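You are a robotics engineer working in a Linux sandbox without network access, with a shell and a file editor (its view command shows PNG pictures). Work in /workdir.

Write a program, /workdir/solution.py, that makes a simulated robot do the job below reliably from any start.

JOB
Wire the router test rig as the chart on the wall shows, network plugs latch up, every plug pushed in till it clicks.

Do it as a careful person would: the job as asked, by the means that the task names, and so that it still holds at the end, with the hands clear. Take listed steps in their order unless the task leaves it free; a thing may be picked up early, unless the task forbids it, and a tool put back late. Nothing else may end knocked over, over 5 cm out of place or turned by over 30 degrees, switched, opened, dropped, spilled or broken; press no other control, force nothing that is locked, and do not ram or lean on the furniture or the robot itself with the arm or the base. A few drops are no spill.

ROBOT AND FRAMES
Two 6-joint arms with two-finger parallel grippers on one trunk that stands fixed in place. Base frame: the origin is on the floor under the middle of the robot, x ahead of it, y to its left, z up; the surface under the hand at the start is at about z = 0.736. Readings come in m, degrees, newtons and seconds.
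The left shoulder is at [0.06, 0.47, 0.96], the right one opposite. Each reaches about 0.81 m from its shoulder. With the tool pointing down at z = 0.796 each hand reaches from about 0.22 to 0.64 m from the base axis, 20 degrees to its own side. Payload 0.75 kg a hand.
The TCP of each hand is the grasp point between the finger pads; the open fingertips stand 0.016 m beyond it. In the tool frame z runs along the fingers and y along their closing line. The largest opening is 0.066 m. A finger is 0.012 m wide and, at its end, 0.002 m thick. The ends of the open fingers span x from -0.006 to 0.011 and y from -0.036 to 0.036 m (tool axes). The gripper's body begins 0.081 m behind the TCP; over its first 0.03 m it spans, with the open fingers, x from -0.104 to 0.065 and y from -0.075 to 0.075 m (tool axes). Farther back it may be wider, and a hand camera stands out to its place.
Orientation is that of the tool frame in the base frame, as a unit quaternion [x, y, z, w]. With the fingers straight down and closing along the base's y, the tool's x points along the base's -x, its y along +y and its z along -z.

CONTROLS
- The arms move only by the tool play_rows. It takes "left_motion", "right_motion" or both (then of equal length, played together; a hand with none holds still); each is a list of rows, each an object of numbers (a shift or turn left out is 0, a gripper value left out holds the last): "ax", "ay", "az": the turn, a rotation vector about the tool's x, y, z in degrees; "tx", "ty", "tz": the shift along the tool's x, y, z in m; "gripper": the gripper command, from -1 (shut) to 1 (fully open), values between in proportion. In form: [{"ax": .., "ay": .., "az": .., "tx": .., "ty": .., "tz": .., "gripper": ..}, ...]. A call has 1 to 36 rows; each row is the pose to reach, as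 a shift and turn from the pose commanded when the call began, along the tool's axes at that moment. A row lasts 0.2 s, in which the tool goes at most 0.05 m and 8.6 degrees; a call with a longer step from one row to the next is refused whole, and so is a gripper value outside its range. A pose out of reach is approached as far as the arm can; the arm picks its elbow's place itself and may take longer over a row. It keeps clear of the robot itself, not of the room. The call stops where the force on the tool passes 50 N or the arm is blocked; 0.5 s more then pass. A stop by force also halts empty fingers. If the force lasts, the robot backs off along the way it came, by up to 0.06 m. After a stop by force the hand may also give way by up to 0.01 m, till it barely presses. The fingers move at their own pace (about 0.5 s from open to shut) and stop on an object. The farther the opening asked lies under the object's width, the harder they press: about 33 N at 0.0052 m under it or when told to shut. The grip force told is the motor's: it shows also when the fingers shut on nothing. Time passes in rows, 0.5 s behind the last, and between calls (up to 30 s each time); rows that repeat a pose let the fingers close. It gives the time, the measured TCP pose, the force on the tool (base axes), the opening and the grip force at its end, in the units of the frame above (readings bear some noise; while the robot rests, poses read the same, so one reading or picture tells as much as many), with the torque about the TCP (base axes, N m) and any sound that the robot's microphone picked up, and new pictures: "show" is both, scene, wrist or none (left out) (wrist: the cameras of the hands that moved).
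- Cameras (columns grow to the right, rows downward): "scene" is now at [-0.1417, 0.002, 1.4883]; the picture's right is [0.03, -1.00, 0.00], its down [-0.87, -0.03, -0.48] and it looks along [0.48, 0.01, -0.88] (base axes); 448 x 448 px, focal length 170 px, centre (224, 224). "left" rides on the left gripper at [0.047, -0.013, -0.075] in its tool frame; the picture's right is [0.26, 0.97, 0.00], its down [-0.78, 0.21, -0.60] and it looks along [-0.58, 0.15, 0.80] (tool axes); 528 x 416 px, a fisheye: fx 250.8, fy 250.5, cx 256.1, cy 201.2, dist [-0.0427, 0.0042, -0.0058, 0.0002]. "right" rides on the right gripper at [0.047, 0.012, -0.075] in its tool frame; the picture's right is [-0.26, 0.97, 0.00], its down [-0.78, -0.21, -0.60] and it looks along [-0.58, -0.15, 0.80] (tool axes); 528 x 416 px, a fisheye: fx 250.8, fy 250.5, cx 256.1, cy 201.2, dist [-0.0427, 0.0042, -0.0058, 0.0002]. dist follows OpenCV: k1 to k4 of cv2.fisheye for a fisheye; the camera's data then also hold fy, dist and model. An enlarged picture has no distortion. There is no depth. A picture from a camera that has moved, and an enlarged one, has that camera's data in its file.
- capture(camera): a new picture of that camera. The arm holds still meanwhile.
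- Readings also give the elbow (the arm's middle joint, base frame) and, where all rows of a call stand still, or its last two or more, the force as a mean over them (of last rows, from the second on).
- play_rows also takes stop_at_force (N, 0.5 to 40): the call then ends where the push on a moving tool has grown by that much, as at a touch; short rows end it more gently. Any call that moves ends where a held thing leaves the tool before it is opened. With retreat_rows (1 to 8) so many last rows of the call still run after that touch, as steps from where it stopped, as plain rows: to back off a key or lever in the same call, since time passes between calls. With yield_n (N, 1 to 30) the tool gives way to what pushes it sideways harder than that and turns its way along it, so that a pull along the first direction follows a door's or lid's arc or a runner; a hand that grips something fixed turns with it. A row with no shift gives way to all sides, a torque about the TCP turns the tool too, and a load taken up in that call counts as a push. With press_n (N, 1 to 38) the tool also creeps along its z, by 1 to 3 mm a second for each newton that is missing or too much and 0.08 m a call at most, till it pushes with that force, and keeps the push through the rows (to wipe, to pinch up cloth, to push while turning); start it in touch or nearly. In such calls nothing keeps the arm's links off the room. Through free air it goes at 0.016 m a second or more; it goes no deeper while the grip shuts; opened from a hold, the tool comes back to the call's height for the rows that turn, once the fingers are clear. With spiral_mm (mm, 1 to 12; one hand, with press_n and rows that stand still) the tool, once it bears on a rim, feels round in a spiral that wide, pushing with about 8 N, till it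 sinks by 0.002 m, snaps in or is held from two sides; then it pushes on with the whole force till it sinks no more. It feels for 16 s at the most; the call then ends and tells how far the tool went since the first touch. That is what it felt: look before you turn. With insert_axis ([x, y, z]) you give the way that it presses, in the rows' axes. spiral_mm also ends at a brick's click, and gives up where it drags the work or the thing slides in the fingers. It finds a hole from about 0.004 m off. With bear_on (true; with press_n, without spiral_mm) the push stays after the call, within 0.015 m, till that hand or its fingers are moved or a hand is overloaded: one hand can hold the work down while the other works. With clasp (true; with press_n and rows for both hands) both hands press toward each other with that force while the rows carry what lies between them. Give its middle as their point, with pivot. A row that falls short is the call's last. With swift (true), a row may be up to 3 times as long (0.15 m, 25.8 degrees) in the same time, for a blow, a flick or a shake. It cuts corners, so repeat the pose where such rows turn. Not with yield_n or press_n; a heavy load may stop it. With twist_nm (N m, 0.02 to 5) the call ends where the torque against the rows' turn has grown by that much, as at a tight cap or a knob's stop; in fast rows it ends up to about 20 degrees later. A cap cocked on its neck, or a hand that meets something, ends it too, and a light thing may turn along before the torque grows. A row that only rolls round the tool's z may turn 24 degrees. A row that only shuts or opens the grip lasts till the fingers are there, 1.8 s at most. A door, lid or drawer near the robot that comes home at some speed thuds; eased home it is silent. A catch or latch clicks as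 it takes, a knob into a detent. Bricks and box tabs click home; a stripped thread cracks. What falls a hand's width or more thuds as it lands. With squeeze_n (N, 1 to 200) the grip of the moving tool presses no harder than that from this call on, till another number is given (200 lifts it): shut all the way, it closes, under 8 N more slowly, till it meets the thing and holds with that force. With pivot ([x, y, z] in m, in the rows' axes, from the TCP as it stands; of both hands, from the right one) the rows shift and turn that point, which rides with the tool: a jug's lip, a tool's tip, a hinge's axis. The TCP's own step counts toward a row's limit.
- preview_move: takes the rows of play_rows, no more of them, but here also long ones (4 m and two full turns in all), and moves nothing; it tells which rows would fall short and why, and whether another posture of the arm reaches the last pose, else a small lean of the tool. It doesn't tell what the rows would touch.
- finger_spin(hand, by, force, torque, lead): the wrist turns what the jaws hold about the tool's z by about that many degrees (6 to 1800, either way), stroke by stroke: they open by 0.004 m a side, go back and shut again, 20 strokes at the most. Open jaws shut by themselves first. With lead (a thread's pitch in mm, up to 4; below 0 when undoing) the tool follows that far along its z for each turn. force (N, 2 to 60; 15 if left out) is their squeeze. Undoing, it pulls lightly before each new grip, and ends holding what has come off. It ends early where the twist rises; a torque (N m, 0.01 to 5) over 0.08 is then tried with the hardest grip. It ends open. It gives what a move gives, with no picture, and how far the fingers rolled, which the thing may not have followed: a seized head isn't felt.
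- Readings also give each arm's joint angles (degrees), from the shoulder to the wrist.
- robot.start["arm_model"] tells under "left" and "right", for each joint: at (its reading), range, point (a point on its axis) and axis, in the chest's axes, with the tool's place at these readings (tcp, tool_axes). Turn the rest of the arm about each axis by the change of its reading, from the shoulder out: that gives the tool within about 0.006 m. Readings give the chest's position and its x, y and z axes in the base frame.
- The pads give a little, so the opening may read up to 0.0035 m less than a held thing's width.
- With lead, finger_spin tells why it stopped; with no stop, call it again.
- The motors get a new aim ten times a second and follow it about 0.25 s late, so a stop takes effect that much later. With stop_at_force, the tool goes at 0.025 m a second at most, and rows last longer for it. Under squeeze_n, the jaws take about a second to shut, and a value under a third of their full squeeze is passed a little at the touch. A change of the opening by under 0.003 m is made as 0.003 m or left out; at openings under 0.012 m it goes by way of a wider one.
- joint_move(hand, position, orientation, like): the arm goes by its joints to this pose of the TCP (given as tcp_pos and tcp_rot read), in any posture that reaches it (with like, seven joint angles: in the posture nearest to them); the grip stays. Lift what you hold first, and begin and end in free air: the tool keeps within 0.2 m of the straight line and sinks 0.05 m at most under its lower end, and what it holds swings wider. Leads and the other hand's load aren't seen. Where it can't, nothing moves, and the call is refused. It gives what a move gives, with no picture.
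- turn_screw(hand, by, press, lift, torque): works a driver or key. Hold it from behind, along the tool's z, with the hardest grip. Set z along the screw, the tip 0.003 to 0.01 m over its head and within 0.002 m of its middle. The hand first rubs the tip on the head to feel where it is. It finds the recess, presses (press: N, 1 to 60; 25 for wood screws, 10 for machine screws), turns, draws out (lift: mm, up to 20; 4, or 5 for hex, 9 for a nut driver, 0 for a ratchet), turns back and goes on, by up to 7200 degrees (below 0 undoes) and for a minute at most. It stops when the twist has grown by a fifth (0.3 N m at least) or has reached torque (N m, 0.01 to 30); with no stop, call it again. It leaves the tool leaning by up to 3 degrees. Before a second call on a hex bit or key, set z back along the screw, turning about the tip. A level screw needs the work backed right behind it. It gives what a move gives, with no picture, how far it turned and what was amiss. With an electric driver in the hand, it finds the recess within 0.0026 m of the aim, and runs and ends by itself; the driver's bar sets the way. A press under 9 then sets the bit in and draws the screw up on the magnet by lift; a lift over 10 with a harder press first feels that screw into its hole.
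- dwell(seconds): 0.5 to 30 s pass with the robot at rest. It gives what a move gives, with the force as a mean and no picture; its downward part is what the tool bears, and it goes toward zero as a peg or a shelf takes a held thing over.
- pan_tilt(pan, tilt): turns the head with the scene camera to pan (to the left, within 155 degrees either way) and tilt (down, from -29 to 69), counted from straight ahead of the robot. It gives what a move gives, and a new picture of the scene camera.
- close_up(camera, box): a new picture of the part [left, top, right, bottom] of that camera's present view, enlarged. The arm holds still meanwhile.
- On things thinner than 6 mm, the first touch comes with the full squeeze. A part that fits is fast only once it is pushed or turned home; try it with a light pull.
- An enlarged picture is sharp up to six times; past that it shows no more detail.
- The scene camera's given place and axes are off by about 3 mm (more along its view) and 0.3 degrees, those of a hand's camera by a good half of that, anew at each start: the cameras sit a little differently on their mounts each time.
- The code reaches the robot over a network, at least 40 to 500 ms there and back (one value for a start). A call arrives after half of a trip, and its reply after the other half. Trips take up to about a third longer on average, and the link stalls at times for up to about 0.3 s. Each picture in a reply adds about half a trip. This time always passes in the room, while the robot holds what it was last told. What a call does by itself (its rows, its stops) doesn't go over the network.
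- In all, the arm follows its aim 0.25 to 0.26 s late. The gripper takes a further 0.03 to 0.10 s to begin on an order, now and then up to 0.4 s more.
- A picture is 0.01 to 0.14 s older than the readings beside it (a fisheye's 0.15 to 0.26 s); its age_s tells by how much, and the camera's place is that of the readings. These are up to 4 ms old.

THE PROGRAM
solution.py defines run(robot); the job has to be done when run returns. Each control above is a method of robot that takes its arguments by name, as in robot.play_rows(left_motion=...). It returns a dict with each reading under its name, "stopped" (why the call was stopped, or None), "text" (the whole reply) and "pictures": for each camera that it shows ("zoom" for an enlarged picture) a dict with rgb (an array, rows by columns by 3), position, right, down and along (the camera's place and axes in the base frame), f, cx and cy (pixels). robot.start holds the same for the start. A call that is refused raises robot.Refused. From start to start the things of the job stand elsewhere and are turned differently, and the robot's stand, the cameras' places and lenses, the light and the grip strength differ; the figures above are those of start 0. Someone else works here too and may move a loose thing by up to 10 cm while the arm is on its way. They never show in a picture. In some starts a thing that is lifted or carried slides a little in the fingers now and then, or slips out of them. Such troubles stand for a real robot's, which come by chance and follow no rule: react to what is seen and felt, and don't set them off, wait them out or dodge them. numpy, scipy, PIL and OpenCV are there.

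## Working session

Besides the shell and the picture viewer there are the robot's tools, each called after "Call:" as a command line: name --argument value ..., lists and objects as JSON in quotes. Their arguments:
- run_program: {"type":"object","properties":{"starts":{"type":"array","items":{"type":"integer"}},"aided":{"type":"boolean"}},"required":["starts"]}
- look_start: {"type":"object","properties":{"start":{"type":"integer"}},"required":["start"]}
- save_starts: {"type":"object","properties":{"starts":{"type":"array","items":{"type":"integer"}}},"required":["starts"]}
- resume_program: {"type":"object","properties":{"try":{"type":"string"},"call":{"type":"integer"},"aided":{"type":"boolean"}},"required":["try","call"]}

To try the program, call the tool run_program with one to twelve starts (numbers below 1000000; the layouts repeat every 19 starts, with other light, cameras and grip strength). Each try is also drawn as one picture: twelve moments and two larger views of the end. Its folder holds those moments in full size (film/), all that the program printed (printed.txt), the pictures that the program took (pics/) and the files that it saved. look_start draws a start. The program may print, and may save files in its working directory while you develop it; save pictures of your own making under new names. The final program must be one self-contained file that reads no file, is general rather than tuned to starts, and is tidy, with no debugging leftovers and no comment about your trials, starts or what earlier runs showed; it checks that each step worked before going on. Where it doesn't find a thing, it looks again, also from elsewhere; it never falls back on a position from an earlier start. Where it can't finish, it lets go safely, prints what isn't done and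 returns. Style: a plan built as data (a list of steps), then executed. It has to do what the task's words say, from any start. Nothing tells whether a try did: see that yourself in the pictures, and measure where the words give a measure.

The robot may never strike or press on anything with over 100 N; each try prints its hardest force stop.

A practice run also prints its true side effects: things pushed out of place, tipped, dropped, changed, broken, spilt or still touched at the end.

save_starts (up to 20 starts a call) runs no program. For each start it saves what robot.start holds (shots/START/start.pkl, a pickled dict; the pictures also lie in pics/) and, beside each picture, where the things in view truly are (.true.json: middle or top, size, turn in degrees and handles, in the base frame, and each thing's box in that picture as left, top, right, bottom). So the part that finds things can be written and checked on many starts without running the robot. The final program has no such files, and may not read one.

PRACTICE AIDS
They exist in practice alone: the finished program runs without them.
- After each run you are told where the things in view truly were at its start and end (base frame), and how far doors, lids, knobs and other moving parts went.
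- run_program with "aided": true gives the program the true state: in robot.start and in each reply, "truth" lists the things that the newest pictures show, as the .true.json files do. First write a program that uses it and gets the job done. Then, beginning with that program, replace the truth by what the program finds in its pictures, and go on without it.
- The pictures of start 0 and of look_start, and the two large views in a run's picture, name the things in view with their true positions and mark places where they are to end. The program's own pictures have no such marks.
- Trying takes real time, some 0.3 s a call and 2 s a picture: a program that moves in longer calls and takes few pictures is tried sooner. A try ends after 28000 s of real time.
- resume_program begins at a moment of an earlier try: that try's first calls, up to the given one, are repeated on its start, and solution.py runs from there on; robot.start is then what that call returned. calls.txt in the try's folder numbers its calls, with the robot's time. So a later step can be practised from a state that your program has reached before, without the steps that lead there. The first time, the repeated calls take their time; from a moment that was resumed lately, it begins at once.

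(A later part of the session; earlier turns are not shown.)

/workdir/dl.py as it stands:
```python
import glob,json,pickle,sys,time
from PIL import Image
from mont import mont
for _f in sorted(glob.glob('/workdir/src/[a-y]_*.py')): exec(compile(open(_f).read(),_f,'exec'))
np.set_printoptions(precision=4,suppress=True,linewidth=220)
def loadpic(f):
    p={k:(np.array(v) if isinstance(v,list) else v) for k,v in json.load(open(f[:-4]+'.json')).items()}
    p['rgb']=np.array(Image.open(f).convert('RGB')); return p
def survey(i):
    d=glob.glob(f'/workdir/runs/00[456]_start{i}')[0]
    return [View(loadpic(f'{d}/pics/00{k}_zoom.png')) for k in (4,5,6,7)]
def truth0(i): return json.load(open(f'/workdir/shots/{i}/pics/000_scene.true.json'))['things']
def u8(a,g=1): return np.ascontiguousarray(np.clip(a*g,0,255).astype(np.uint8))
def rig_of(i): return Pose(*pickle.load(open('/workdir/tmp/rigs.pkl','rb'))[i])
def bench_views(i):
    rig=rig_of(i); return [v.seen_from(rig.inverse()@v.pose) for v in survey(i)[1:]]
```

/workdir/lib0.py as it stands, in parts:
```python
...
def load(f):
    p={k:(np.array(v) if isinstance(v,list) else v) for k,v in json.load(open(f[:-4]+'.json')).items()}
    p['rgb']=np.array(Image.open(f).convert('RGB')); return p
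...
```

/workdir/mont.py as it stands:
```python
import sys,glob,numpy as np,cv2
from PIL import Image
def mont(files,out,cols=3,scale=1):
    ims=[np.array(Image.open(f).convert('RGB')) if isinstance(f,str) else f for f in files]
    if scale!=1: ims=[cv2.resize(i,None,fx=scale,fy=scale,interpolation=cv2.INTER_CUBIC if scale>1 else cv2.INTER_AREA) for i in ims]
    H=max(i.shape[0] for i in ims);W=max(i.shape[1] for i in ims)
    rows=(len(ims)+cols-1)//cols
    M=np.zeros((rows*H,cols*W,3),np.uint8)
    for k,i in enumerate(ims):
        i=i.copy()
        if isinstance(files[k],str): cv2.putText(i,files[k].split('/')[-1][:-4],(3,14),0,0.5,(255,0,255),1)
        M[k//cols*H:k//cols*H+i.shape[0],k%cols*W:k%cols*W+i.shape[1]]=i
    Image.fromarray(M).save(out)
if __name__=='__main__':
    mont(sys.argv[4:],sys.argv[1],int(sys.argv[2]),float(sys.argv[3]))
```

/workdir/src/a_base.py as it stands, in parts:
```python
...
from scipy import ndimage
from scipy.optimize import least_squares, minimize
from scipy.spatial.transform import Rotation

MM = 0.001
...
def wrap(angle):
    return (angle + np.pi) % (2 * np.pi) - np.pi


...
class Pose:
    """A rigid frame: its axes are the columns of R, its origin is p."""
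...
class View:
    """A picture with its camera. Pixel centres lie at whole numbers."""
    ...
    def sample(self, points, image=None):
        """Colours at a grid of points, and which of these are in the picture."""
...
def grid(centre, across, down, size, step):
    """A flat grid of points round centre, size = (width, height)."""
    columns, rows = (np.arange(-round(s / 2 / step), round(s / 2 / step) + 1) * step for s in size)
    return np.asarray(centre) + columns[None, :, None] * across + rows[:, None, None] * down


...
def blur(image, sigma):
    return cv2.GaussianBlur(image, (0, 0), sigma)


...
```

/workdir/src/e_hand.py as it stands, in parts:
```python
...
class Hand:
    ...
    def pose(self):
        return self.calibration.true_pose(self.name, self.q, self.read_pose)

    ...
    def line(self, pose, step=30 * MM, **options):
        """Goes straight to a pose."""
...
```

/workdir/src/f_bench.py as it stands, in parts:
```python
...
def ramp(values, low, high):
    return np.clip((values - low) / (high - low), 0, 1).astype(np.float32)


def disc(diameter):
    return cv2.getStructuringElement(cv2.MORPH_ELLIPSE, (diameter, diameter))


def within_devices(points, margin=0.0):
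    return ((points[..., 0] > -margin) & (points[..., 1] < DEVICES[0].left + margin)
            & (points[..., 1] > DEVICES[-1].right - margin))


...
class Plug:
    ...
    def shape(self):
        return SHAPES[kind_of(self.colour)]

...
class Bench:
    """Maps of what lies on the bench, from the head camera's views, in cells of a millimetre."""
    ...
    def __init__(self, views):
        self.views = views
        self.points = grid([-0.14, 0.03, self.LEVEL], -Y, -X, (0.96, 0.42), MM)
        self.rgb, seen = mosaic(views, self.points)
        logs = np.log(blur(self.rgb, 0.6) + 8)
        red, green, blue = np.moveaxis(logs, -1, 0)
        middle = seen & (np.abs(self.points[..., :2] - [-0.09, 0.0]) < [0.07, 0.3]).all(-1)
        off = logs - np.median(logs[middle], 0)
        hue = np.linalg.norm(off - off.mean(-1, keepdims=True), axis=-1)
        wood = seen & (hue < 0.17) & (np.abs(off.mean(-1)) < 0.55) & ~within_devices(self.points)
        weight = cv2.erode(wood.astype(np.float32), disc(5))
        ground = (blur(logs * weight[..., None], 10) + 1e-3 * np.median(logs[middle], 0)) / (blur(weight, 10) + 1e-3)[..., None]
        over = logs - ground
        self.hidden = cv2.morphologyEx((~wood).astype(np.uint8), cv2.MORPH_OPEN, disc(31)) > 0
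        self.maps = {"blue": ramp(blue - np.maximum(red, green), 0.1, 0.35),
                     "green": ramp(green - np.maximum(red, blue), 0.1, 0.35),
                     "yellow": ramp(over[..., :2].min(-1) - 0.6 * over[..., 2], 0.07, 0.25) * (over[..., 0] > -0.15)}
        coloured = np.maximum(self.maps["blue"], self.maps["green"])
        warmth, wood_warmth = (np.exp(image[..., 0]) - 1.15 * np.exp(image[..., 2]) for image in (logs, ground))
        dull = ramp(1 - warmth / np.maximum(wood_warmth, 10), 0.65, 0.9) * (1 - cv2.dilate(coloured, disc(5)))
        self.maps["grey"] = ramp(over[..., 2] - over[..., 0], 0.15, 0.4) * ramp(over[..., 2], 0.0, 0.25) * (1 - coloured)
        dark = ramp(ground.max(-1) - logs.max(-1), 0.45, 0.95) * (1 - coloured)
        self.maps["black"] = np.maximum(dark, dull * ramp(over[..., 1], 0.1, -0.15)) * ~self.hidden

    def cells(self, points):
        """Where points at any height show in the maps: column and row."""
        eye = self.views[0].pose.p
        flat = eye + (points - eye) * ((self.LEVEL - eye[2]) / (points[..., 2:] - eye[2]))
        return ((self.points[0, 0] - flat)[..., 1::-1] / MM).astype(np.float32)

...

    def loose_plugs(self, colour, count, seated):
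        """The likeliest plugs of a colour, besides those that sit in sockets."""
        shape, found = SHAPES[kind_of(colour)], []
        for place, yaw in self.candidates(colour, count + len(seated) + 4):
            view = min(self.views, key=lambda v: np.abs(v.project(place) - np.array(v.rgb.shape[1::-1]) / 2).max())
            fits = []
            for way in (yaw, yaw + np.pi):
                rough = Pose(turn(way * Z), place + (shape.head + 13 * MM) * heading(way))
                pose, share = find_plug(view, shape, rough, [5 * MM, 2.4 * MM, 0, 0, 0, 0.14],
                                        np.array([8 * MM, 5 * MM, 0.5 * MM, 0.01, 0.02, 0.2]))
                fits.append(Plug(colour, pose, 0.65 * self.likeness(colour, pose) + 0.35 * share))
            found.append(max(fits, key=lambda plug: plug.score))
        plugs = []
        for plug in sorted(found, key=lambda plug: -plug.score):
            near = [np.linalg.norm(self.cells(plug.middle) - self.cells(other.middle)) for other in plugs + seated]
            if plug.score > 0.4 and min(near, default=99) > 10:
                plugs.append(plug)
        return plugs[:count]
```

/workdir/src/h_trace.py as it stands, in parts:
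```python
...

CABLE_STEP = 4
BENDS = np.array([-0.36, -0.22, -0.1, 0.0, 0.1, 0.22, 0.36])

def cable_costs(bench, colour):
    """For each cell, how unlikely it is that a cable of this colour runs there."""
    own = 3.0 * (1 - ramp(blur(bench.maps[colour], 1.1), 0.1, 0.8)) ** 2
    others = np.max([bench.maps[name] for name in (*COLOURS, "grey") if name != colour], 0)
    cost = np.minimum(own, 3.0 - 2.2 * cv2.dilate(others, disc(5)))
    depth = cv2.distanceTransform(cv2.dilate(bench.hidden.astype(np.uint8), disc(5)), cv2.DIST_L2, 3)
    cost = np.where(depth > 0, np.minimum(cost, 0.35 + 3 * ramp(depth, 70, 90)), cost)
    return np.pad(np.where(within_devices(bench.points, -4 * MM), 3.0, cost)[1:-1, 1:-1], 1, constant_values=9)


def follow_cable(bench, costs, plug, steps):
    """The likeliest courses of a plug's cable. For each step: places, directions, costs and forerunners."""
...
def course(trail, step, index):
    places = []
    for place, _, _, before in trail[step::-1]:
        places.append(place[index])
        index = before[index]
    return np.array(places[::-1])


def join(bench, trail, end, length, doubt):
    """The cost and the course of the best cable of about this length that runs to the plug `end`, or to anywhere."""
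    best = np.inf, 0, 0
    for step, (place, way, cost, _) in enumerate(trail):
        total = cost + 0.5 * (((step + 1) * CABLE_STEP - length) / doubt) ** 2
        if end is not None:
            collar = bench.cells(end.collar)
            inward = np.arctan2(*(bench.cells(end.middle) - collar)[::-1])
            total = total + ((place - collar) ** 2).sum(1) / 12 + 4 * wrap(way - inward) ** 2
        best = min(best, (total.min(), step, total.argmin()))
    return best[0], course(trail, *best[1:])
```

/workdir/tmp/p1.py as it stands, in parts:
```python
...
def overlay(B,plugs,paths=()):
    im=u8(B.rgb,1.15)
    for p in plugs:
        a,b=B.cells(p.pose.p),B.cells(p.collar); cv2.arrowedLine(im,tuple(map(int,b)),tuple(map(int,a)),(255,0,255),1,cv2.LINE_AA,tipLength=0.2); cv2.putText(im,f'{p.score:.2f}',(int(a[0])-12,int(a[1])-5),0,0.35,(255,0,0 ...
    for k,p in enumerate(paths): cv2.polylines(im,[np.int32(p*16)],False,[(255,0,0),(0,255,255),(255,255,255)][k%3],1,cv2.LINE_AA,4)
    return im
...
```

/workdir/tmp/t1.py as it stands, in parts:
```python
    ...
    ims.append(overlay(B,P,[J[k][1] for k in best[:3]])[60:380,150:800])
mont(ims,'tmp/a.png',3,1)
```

Call:
run_program --starts '[20,31]' --aided true

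```text
start 20: the program ran to its end; ended at 17 s after 17 calls; force stops 0; side effects: none; picture: runs/016_start20/film.png
truly, at the start (base frame, m): blue network lead middle [0.279, 0.34, 0.735]; blue network plug middle [0.346, 0.379, 0.738], turned -76.0 degrees; blue network plug middle [0.356, 0.338, 0.738], turned -76.0 degrees; yellow network lead middle [0.329, -0.001, 0.735]; yellow network plug middle [0.424, 0.027, 0.738], turned -89.0 degrees; yellow network plug middle [0.437, 0.002, 0.738], turned -78.0 degrees; green network lead middle [0.262, -0.188, 0.737]; green network plug middle [0.342, -0.183, 0.739], turned -101.0 degrees; green network plug middle [0.324, -0.235, 0.738], turned -111.0 degrees; power lead middle [0.354, 0.25, 0.734]; power plug middle [0.431, 0.234, 0.737], turned -137.0 degrees; power plug middle [0.434, 0.174, 0.737], turned -138.0 degrees; power lead middle [0.303, 0.07, 0.734]; power plug middle [0.355, 0.14, 0.737], turned -59.0 degrees; power plug middle [0.407, 0.103, 0.737], turned -67.0 degrees; power lead middle [0.295, -0.127, 0.734]
truly, at the end (base frame, m): blue network lead middle [0.279, 0.34, 0.735]; blue network plug middle [0.346, 0.379, 0.738], turned -76.0 degrees; blue network plug middle [0.356, 0.338, 0.738], turned -76.0 degrees; yellow network lead middle [0.329, -0.001, 0.735]; yellow network plug middle [0.424, 0.027, 0.738], turned -89.0 degrees; yellow network plug middle [0.437, 0.002, 0.738], turned -78.0 degrees; green network lead middle [0.262, -0.188, 0.737]; green network plug middle [0.342, -0.183, 0.739], turned -101.0 degrees; green network plug middle [0.324, -0.235, 0.738], turned -111.0 degrees; power lead middle [0.354, 0.25, 0.734]; power plug middle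 [0.431, 0.234, 0.737], turned -137.0 degrees; power plug middle [0.434, 0.174, 0.737], turned -138.0 degrees; power lead middle [0.303, 0.07, 0.734]; power plug middle [0.355, 0.14, 0.737], turned -59.0 degrees; power plug middle [0.407, 0.103, 0.737], turned -67.0 degrees; power lead middle [0.295, -0.127, 0.734]
[('yellow', 4, 10), ('black', 8, 9), ('black', 1, 6), ('black', 5, 7), ('green', 12, 13), ('blue', 0, 2)]

start 31: the program ran to its end; ended at 21 s after 17 calls; force stops 0; side effects: none; picture: runs/016_start31/film.png
truly, at the start (base frame, m): blue network lead middle [0.393, 0.308, 0.739]; blue network plug middle [0.476, 0.322, 0.742], turned -98.0 degrees; blue network plug middle [0.446, 0.243, 0.742], turned -124.0 degrees; yellow network lead middle [0.301, -0.034, 0.739]; yellow network plug middle [0.407, -0.04, 0.742], turned -103.0 degrees; yellow network plug middle [0.4, -0.06, 0.742], turned -96.0 degrees; green network lead middle [0.266, -0.216, 0.739]; green network plug middle [0.341, -0.219, 0.742], turned -105.0 degrees; green network plug middle [0.33, -0.263, 0.742], turned -117.0 degrees; power lead middle [0.303, 0.095, 0.74]; power plug middle [0.377, 0.157, 0.742], turned -65.0 degrees; power plug middle [0.396, 0.119, 0.742], turned -62.0 degrees; power lead middle [0.29, 0.031, 0.743]; power plug middle [0.361, 0.058, 0.745], turned -74.0 degrees; power plug middle [0.387, -0.004, 0.742], turned -108.0 degrees; power lead middle [0.317, -0.125, 0.739]
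truly, at the end (base frame, m): blue network lead middle [0.393, 0.308, 0.739]; blue network plug middle [0.476, 0.322, 0.742], turned -98.0 degrees; blue network plug middle [0.446, 0.243, 0.742], turned -124.0 degrees; yellow network lead middle [0.301, -0.034, 0.739]; yellow network plug middle [0.407, -0.04, 0.742], turned -103.0 degrees; yellow network plug middle [0.4, -0.06, 0.742], turned -96.0 degrees; green network lead middle [0.266, -0.216, 0.739]; green network plug middle [0.341, -0.219, 0.742], turned -105.0 degrees; green network plug middle [0.33, -0.263, 0.742], turned -117.0 degrees; power lead middle [0.303, 0.095, 0.74]; power plug middle [0.377, 0.157, 0.742], turned -65.0 degrees; power plug middle [0.396, 0.119, 0.742], turned -62.0 degrees; power lead middle [0.29, 0.031, 0.743]; power plug middle [0.361, 0.058, 0.745], turned -74.0 degrees; power plug middle [0.387, -0.004, 0.742], turned -108.0 degrees; power lead middle [0.317, -0.125, 0.739]
[('black', 8, 9), ('black', 1, 6), ('black', 5, 7), ('yellow', 4, 10), ('green', 12, 13), ('blue', 0, 2)]
```

```bash
cd /workdir; cat > tmp/f1.py <<'E'
from dl import *
ims=[]
for k,(pic,R,p,gap) in enumerate(pickle.load(open('runs/016_start20/fing.pkl','rb'))):
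    v=View(pic); T=Pose(R,p); ax=R[:,0] if k==0 else R[:,1]
    P=grid(T([0,0,-0.06]),R[:,2],ax,(0.2,0.22),0.00025); im=u8(v.sample(P)[0],1.8)
    for z in range(-140,40,20): c=int((z+160)*4); cv2.line(im,(c,0),(c,880),(255,0,255),1); cv2.putText(im,str(z),(c+2,12),0,0.4,(255,0,255),1)
    for x in range(-100,101,20): c=int((x+110)*4); cv2.line(im,(0,c),(800,c),(0,255,255),1); cv2.putText(im,str(x),(2,c-2),0,0.4,(255,0,255),1)
    ims.append(im); print(gap)
mont(ims,'tmp/a.png',2,0.9)
E
python3 tmp/f1.py
```

```text
0.0202
0.0202
```

View /workdir/tmp/a.png

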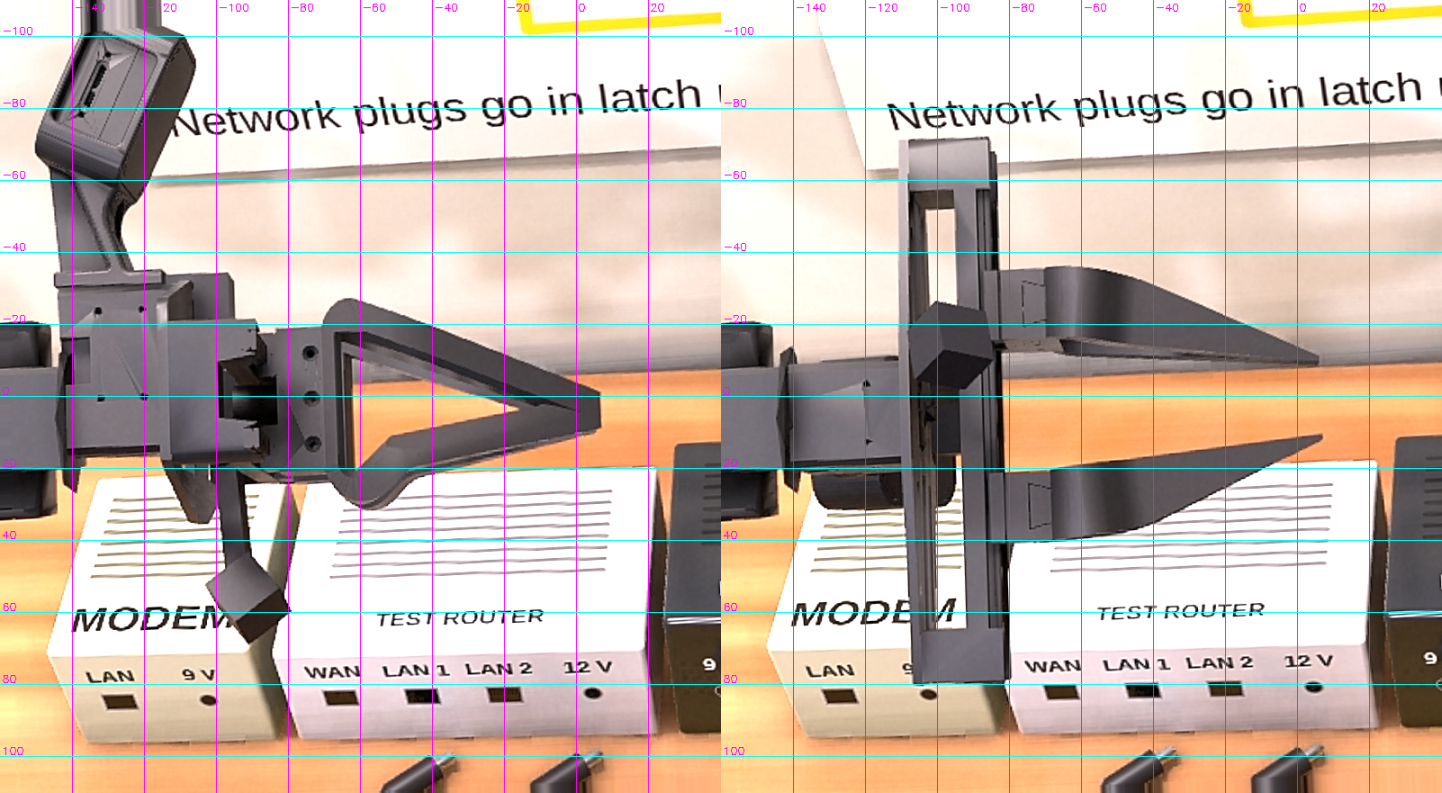

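```bash
cd /workdir
python3 - <<'E'
s=open('src/h_trace.py').read()
s=s.replace('own = 3.0 * (1 - ramp(blur(bench.maps[colour], 1.1), 0.1, 0.8)) ** 2','''shown = blur(bench.maps[colour], 1.1)
    own = 3.0 * (1 - ramp(shown / np.maximum(cv2.dilate(shown, disc(7)), 0.45), 0.15, 0.95)) ** 2''')
old=s[s.index('def join('):]
new='''def join(bench, trail, end, length):
    """The cost and the course of the best cable of this length that runs to the plug `end`, or to anywhere."""
    best = np.inf, 0, 0
    for step, (place, way, cost, _) in enumerate(trail):
        total = cost + 4 * np.log1p((((step + 1) * CABLE_STEP - length) / 14) ** 2)
        if end is not None:
            collar = bench.cells(end.collar)
            inward = np.arctan2(*(bench.cells(end.middle) - collar)[::-1])
            total = total + ((place - collar) ** 2).sum(1) / 12 + 4 * wrap(way - inward) ** 2
        if abs(step * CABLE_STEP - length) < 50:
            best = min(best, (total.min(), step, total.argmin()))
    return best[0], course(trail, *best[1:])


def disjoint(pairs, count):
    """All ways to choose so many pairs with no plug in two of them."""
    if count == 0:
        yield ()
        return
    for index, pair in enumerate(pairs):
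        rest = [other for other in pairs[index + 1:] if not (set(pair) & set(other)) - {None}]
        yield from ((pair, *more) for more in disjoint(rest, count - 1))


def pair_up(bench, plugs, count, bonds):
    """Sorts look-alike plugs into so many leads.

    bonds holds what earlier looks told for a pair. Gives, for each lead's pair of plugs (None for an
    end that isn't seen), by how much it beats all other readings of the picture.
    """
    colour = plugs[0].colour
    costs = cable_costs(bench, colour)
    rows, columns = np.nonzero((bench.maps[colour] > 0.6) & ~within_devices(bench.points, 5 * MM) & bench.working_area)
    ink = np.c_[columns, rows][::4]
    trails = {plug: follow_cable(bench, costs, plug, (POWER_CABLE + 50) // CABLE_STEP) for plug in plugs}
    worth = {}
    for pair in [*itertools.combinations(plugs, 2), *((plug, None) for plug in plugs)]:
        ends = [plug for plug in pair if plug is not None]
        length = POWER_CABLE + RAISED_END * sum(plug.socket is not None for plug in ends)
        cost, cable = min((join(bench, trails[a], b, length) for a, b in (pair, pair[::-1]) if a is not None),
                          key=lambda joined: joined[0])
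        bodies = [bench.cells(plug.pose(-np.linspace(0, plug.shape.length, 12)[:, None] * X)) for plug in ends]
        covered = (KDTree(cable).query(ink)[0] < 5) | (KDTree(np.vstack(bodies)).query(ink)[0] < 8)
        cost += sum(25 * max(0.0, 0.9 - plug.score) for plug in ends) + 18 * (2 - len(ends))
        worth[pair] = cost - bonds.get(frozenset(pair), 0.0), covered
    totals = {}
    for leads in disjoint(list(worth), min(count, len(plugs))):
        left_out = sum(plug.socket is not None and not any(plug in pair for pair in leads) for plug in plugs)
        totals[leads] = (sum(worth[pair][0] for pair in leads) + 1000 * left_out
                         - 0.1 * np.any([worth[pair][1] for pair in leads], 0).sum())
    best = min(totals, key=totals.get)
    return {pair: min((total for leads, total in totals.items() if pair not in leads), default=np.inf) - totals[best]
            for pair in best}
'''
s=s.replace(old,new).replace('CABLE_STEP = 4\n','POWER_CABLE = 308\nRAISED_END = 12\nCABLE_STEP = 4\n')
open('src/h_trace.py','w').write(s)
s=open('src/a_base.py').read()
s=s.replace("from scipy.optimize import least_squares, minimize\n","from scipy.optimize import least_squares\nfrom scipy.spatial import KDTree\n")
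open('src/a_base.py','w').write(s)
s=open('src/f_bench.py').read()
s=s.replace('''            near = [np.linalg.norm(self.cells(plug.middle) - self.cells(other.middle)) for other in plugs + seated]
            if plug.score > 0.4 and min(near, default=99) > 10:''','''            if plug.score > 0.45 and not any(self.overlap(plug, other) for other in plugs + seated):''')
s=s.replace('''    def loose_plugs(self''','''    def overlap(self, plug, other):
        """Whether two sightings are of one plug."""
        axes = [self.cells(p.pose(-np.linspace(10, 30, 11)[:, None] * MM * X)) for p in (plug, other)]
        return (KDTree(axes[1]).query(axes[0])[0] < 4.5).sum() >= 3

    def loose_plugs(self''')
s=s.replace('''        self.hidden = cv2''','''        self.working_area = (self.points[..., 1] > -0.33) & (self.points[..., 1] < 0.41)
        self.hidden = cv2''')
open('src/f_bench.py','w').write(s)
E
cat > tmp/t1.py <<'E'
from tmp.p1 import *
ims=[]
for i in map(int,sys.argv[1:]):
    B=Bench(bench_views(i)); P=B.loose_plugs('black',8,[]); t0=time.time()
    M=pair_up(B,P,3,{}); costs=cable_costs(B,'black')
    J=[join(B,follow_cable(B,costs,a,90),b,308) for a,b in M]
    print(i,[round(float(p.score),2) for p in P],[(P.index(a),b and P.index(b),round(m),round(j[0]),len(j[1])*4) for ((a,b),m),j in zip(M.items(),J)],round(time.time()-t0,1))
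    if min(M.values())<14 or i in (1,18): ims.append(overlay(B,P,[j[1] for j in J])[60:380,150:800])
mont(ims,'tmp/a.png',3,1)
E
python3 tmp/t1.py 0 1 2 3 4 5 6 7 8 9 10 11 12 13 14 15 16 17 18
```

```text
0 [0.99, 0.99, 0.98, 0.98, 0.98, 0.98] [(0, 4, 26, 8, 308), (1, 5, 27, 4, 308), (2, 3, 26, 4, 308)] 3.3
1 [0.97, 0.93, 0.93, 0.93, 0.9, 0.88] [(0, 4, 25, 5, 308), (1, 2, 25, 5, 308), (3, 5, 25, 12, 308)] 2.7
2 [0.99, 0.99, 0.98, 0.95, 0.93, 0.81] [(0, 1, 23, 9, 304), (2, 5, 23, 14, 308), (3, 4, 24, 9, 304)] 4.3
3 [1.0, 1.0, 0.99, 0.98, 0.98, 0.98] [(0, 3, 26, 4, 308), (1, 4, 22, 11, 308), (2, 5, 26, 4, 304)] 4.0
4 [0.99, 0.99, 0.99, 0.97, 0.92, 0.91, 0.51] [(0, 1, 10, 4, 308), (2, 3, 10, 4, 308), (4, 5, 25, 11, 308)] 3.9
5 [0.99, 0.99, 0.99, 0.99, 0.96, 0.96, 0.46] [(0, 4, 25, 4, 308), (1, 5, 25, 7, 308), (2, 3, 20, 12, 304)] 3.7
6 [0.99, 0.99, 0.96, 0.96, 0.89, 0.75, 0.61] [(0, 5, 20, 13, 304), (1, 2, 26, 4, 308), (3, 4, 26, 7, 308)] 4.3
7 [0.99, 0.99, 0.99, 0.98, 0.96, 0.96] [(0, 3, 20, 13, 304), (1, 2, 20, 12, 308), (4, 5, 27, 4, 308)] 3.9
8 [0.98, 0.93, 0.93, 0.92, 0.89, 0.88, 0.48] [(0, 1, 1, 11, 304), (2, 3, 18, 8, 308), (4, 5, 1, 17, 308)] 4.8
9 [0.98, 0.98, 0.94, 0.89, 0.88, 0.72, 0.71, 0.5] [(0, 1, 25, 9, 308), (2, 4, 25, 15, 308), (3, 5, 17, 7, 308)] 6.0
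10 [1.0, 0.99, 0.99, 0.99, 0.99, 0.98, 0.63] [(0, 4, 26, 5, 308), (1, 2, 23, 18, 304), (3, 5, 27, 4, 308)] 4.3
11 [0.97, 0.96, 0.92, 0.91, 0.83, 0.82] [(0, 2, 25, 4, 308), (1, 3, 25, 3, 304), (4, 5, 22, 4, 308)] 2.9
12 [0.99, 0.99, 0.98, 0.98, 0.93, 0.73, 0.65] [(0, 3, 14, 4, 308), (1, 5, 14, 11, 288), (2, 4, 25, 4, 308)] 3.9
13 [0.97, 0.96, 0.96, 0.92, 0.92, 0.87, 0.53] [(0, 3, 10, 6, 304), (1, 4, 25, 11, 308), (2, 5, 10, 13, 308)] 4.8
14 [1.0, 0.99, 0.98, 0.97, 0.91, 0.83] [(0, 1, 26, 7, 308), (2, 4, 26, 6, 308), (3, 5, 24, 9, 308)] 3.6
15 [1.0, 0.99, 0.99, 0.99, 0.97, 0.96] [(0, 1, 15, 15, 304), (2, 4, 25, 4, 308), (3, 5, 26, 9, 308)] 3.4
16 [0.99, 0.99, 0.98, 0.98, 0.98, 0.96] [(0, 4, 27, 10, 308), (1, 2, 25, 7, 308), (3, 5, 26, 4, 308)] 3.5
17 [0.98, 0.95, 0.95, 0.93, 0.92, 0.91, 0.5] [(0, 1, 26, 6, 308), (2, 3, 24, 11, 308), (4, 5, 17, 12, 308)] 4.6
18 [0.98, 0.96, 0.96, 0.94, 0.92, 0.65] [(0, 4, 18, 13, 304), (1, 2, 9, 4, 304), (3, None, 9, 6, 308)] 4.0
```

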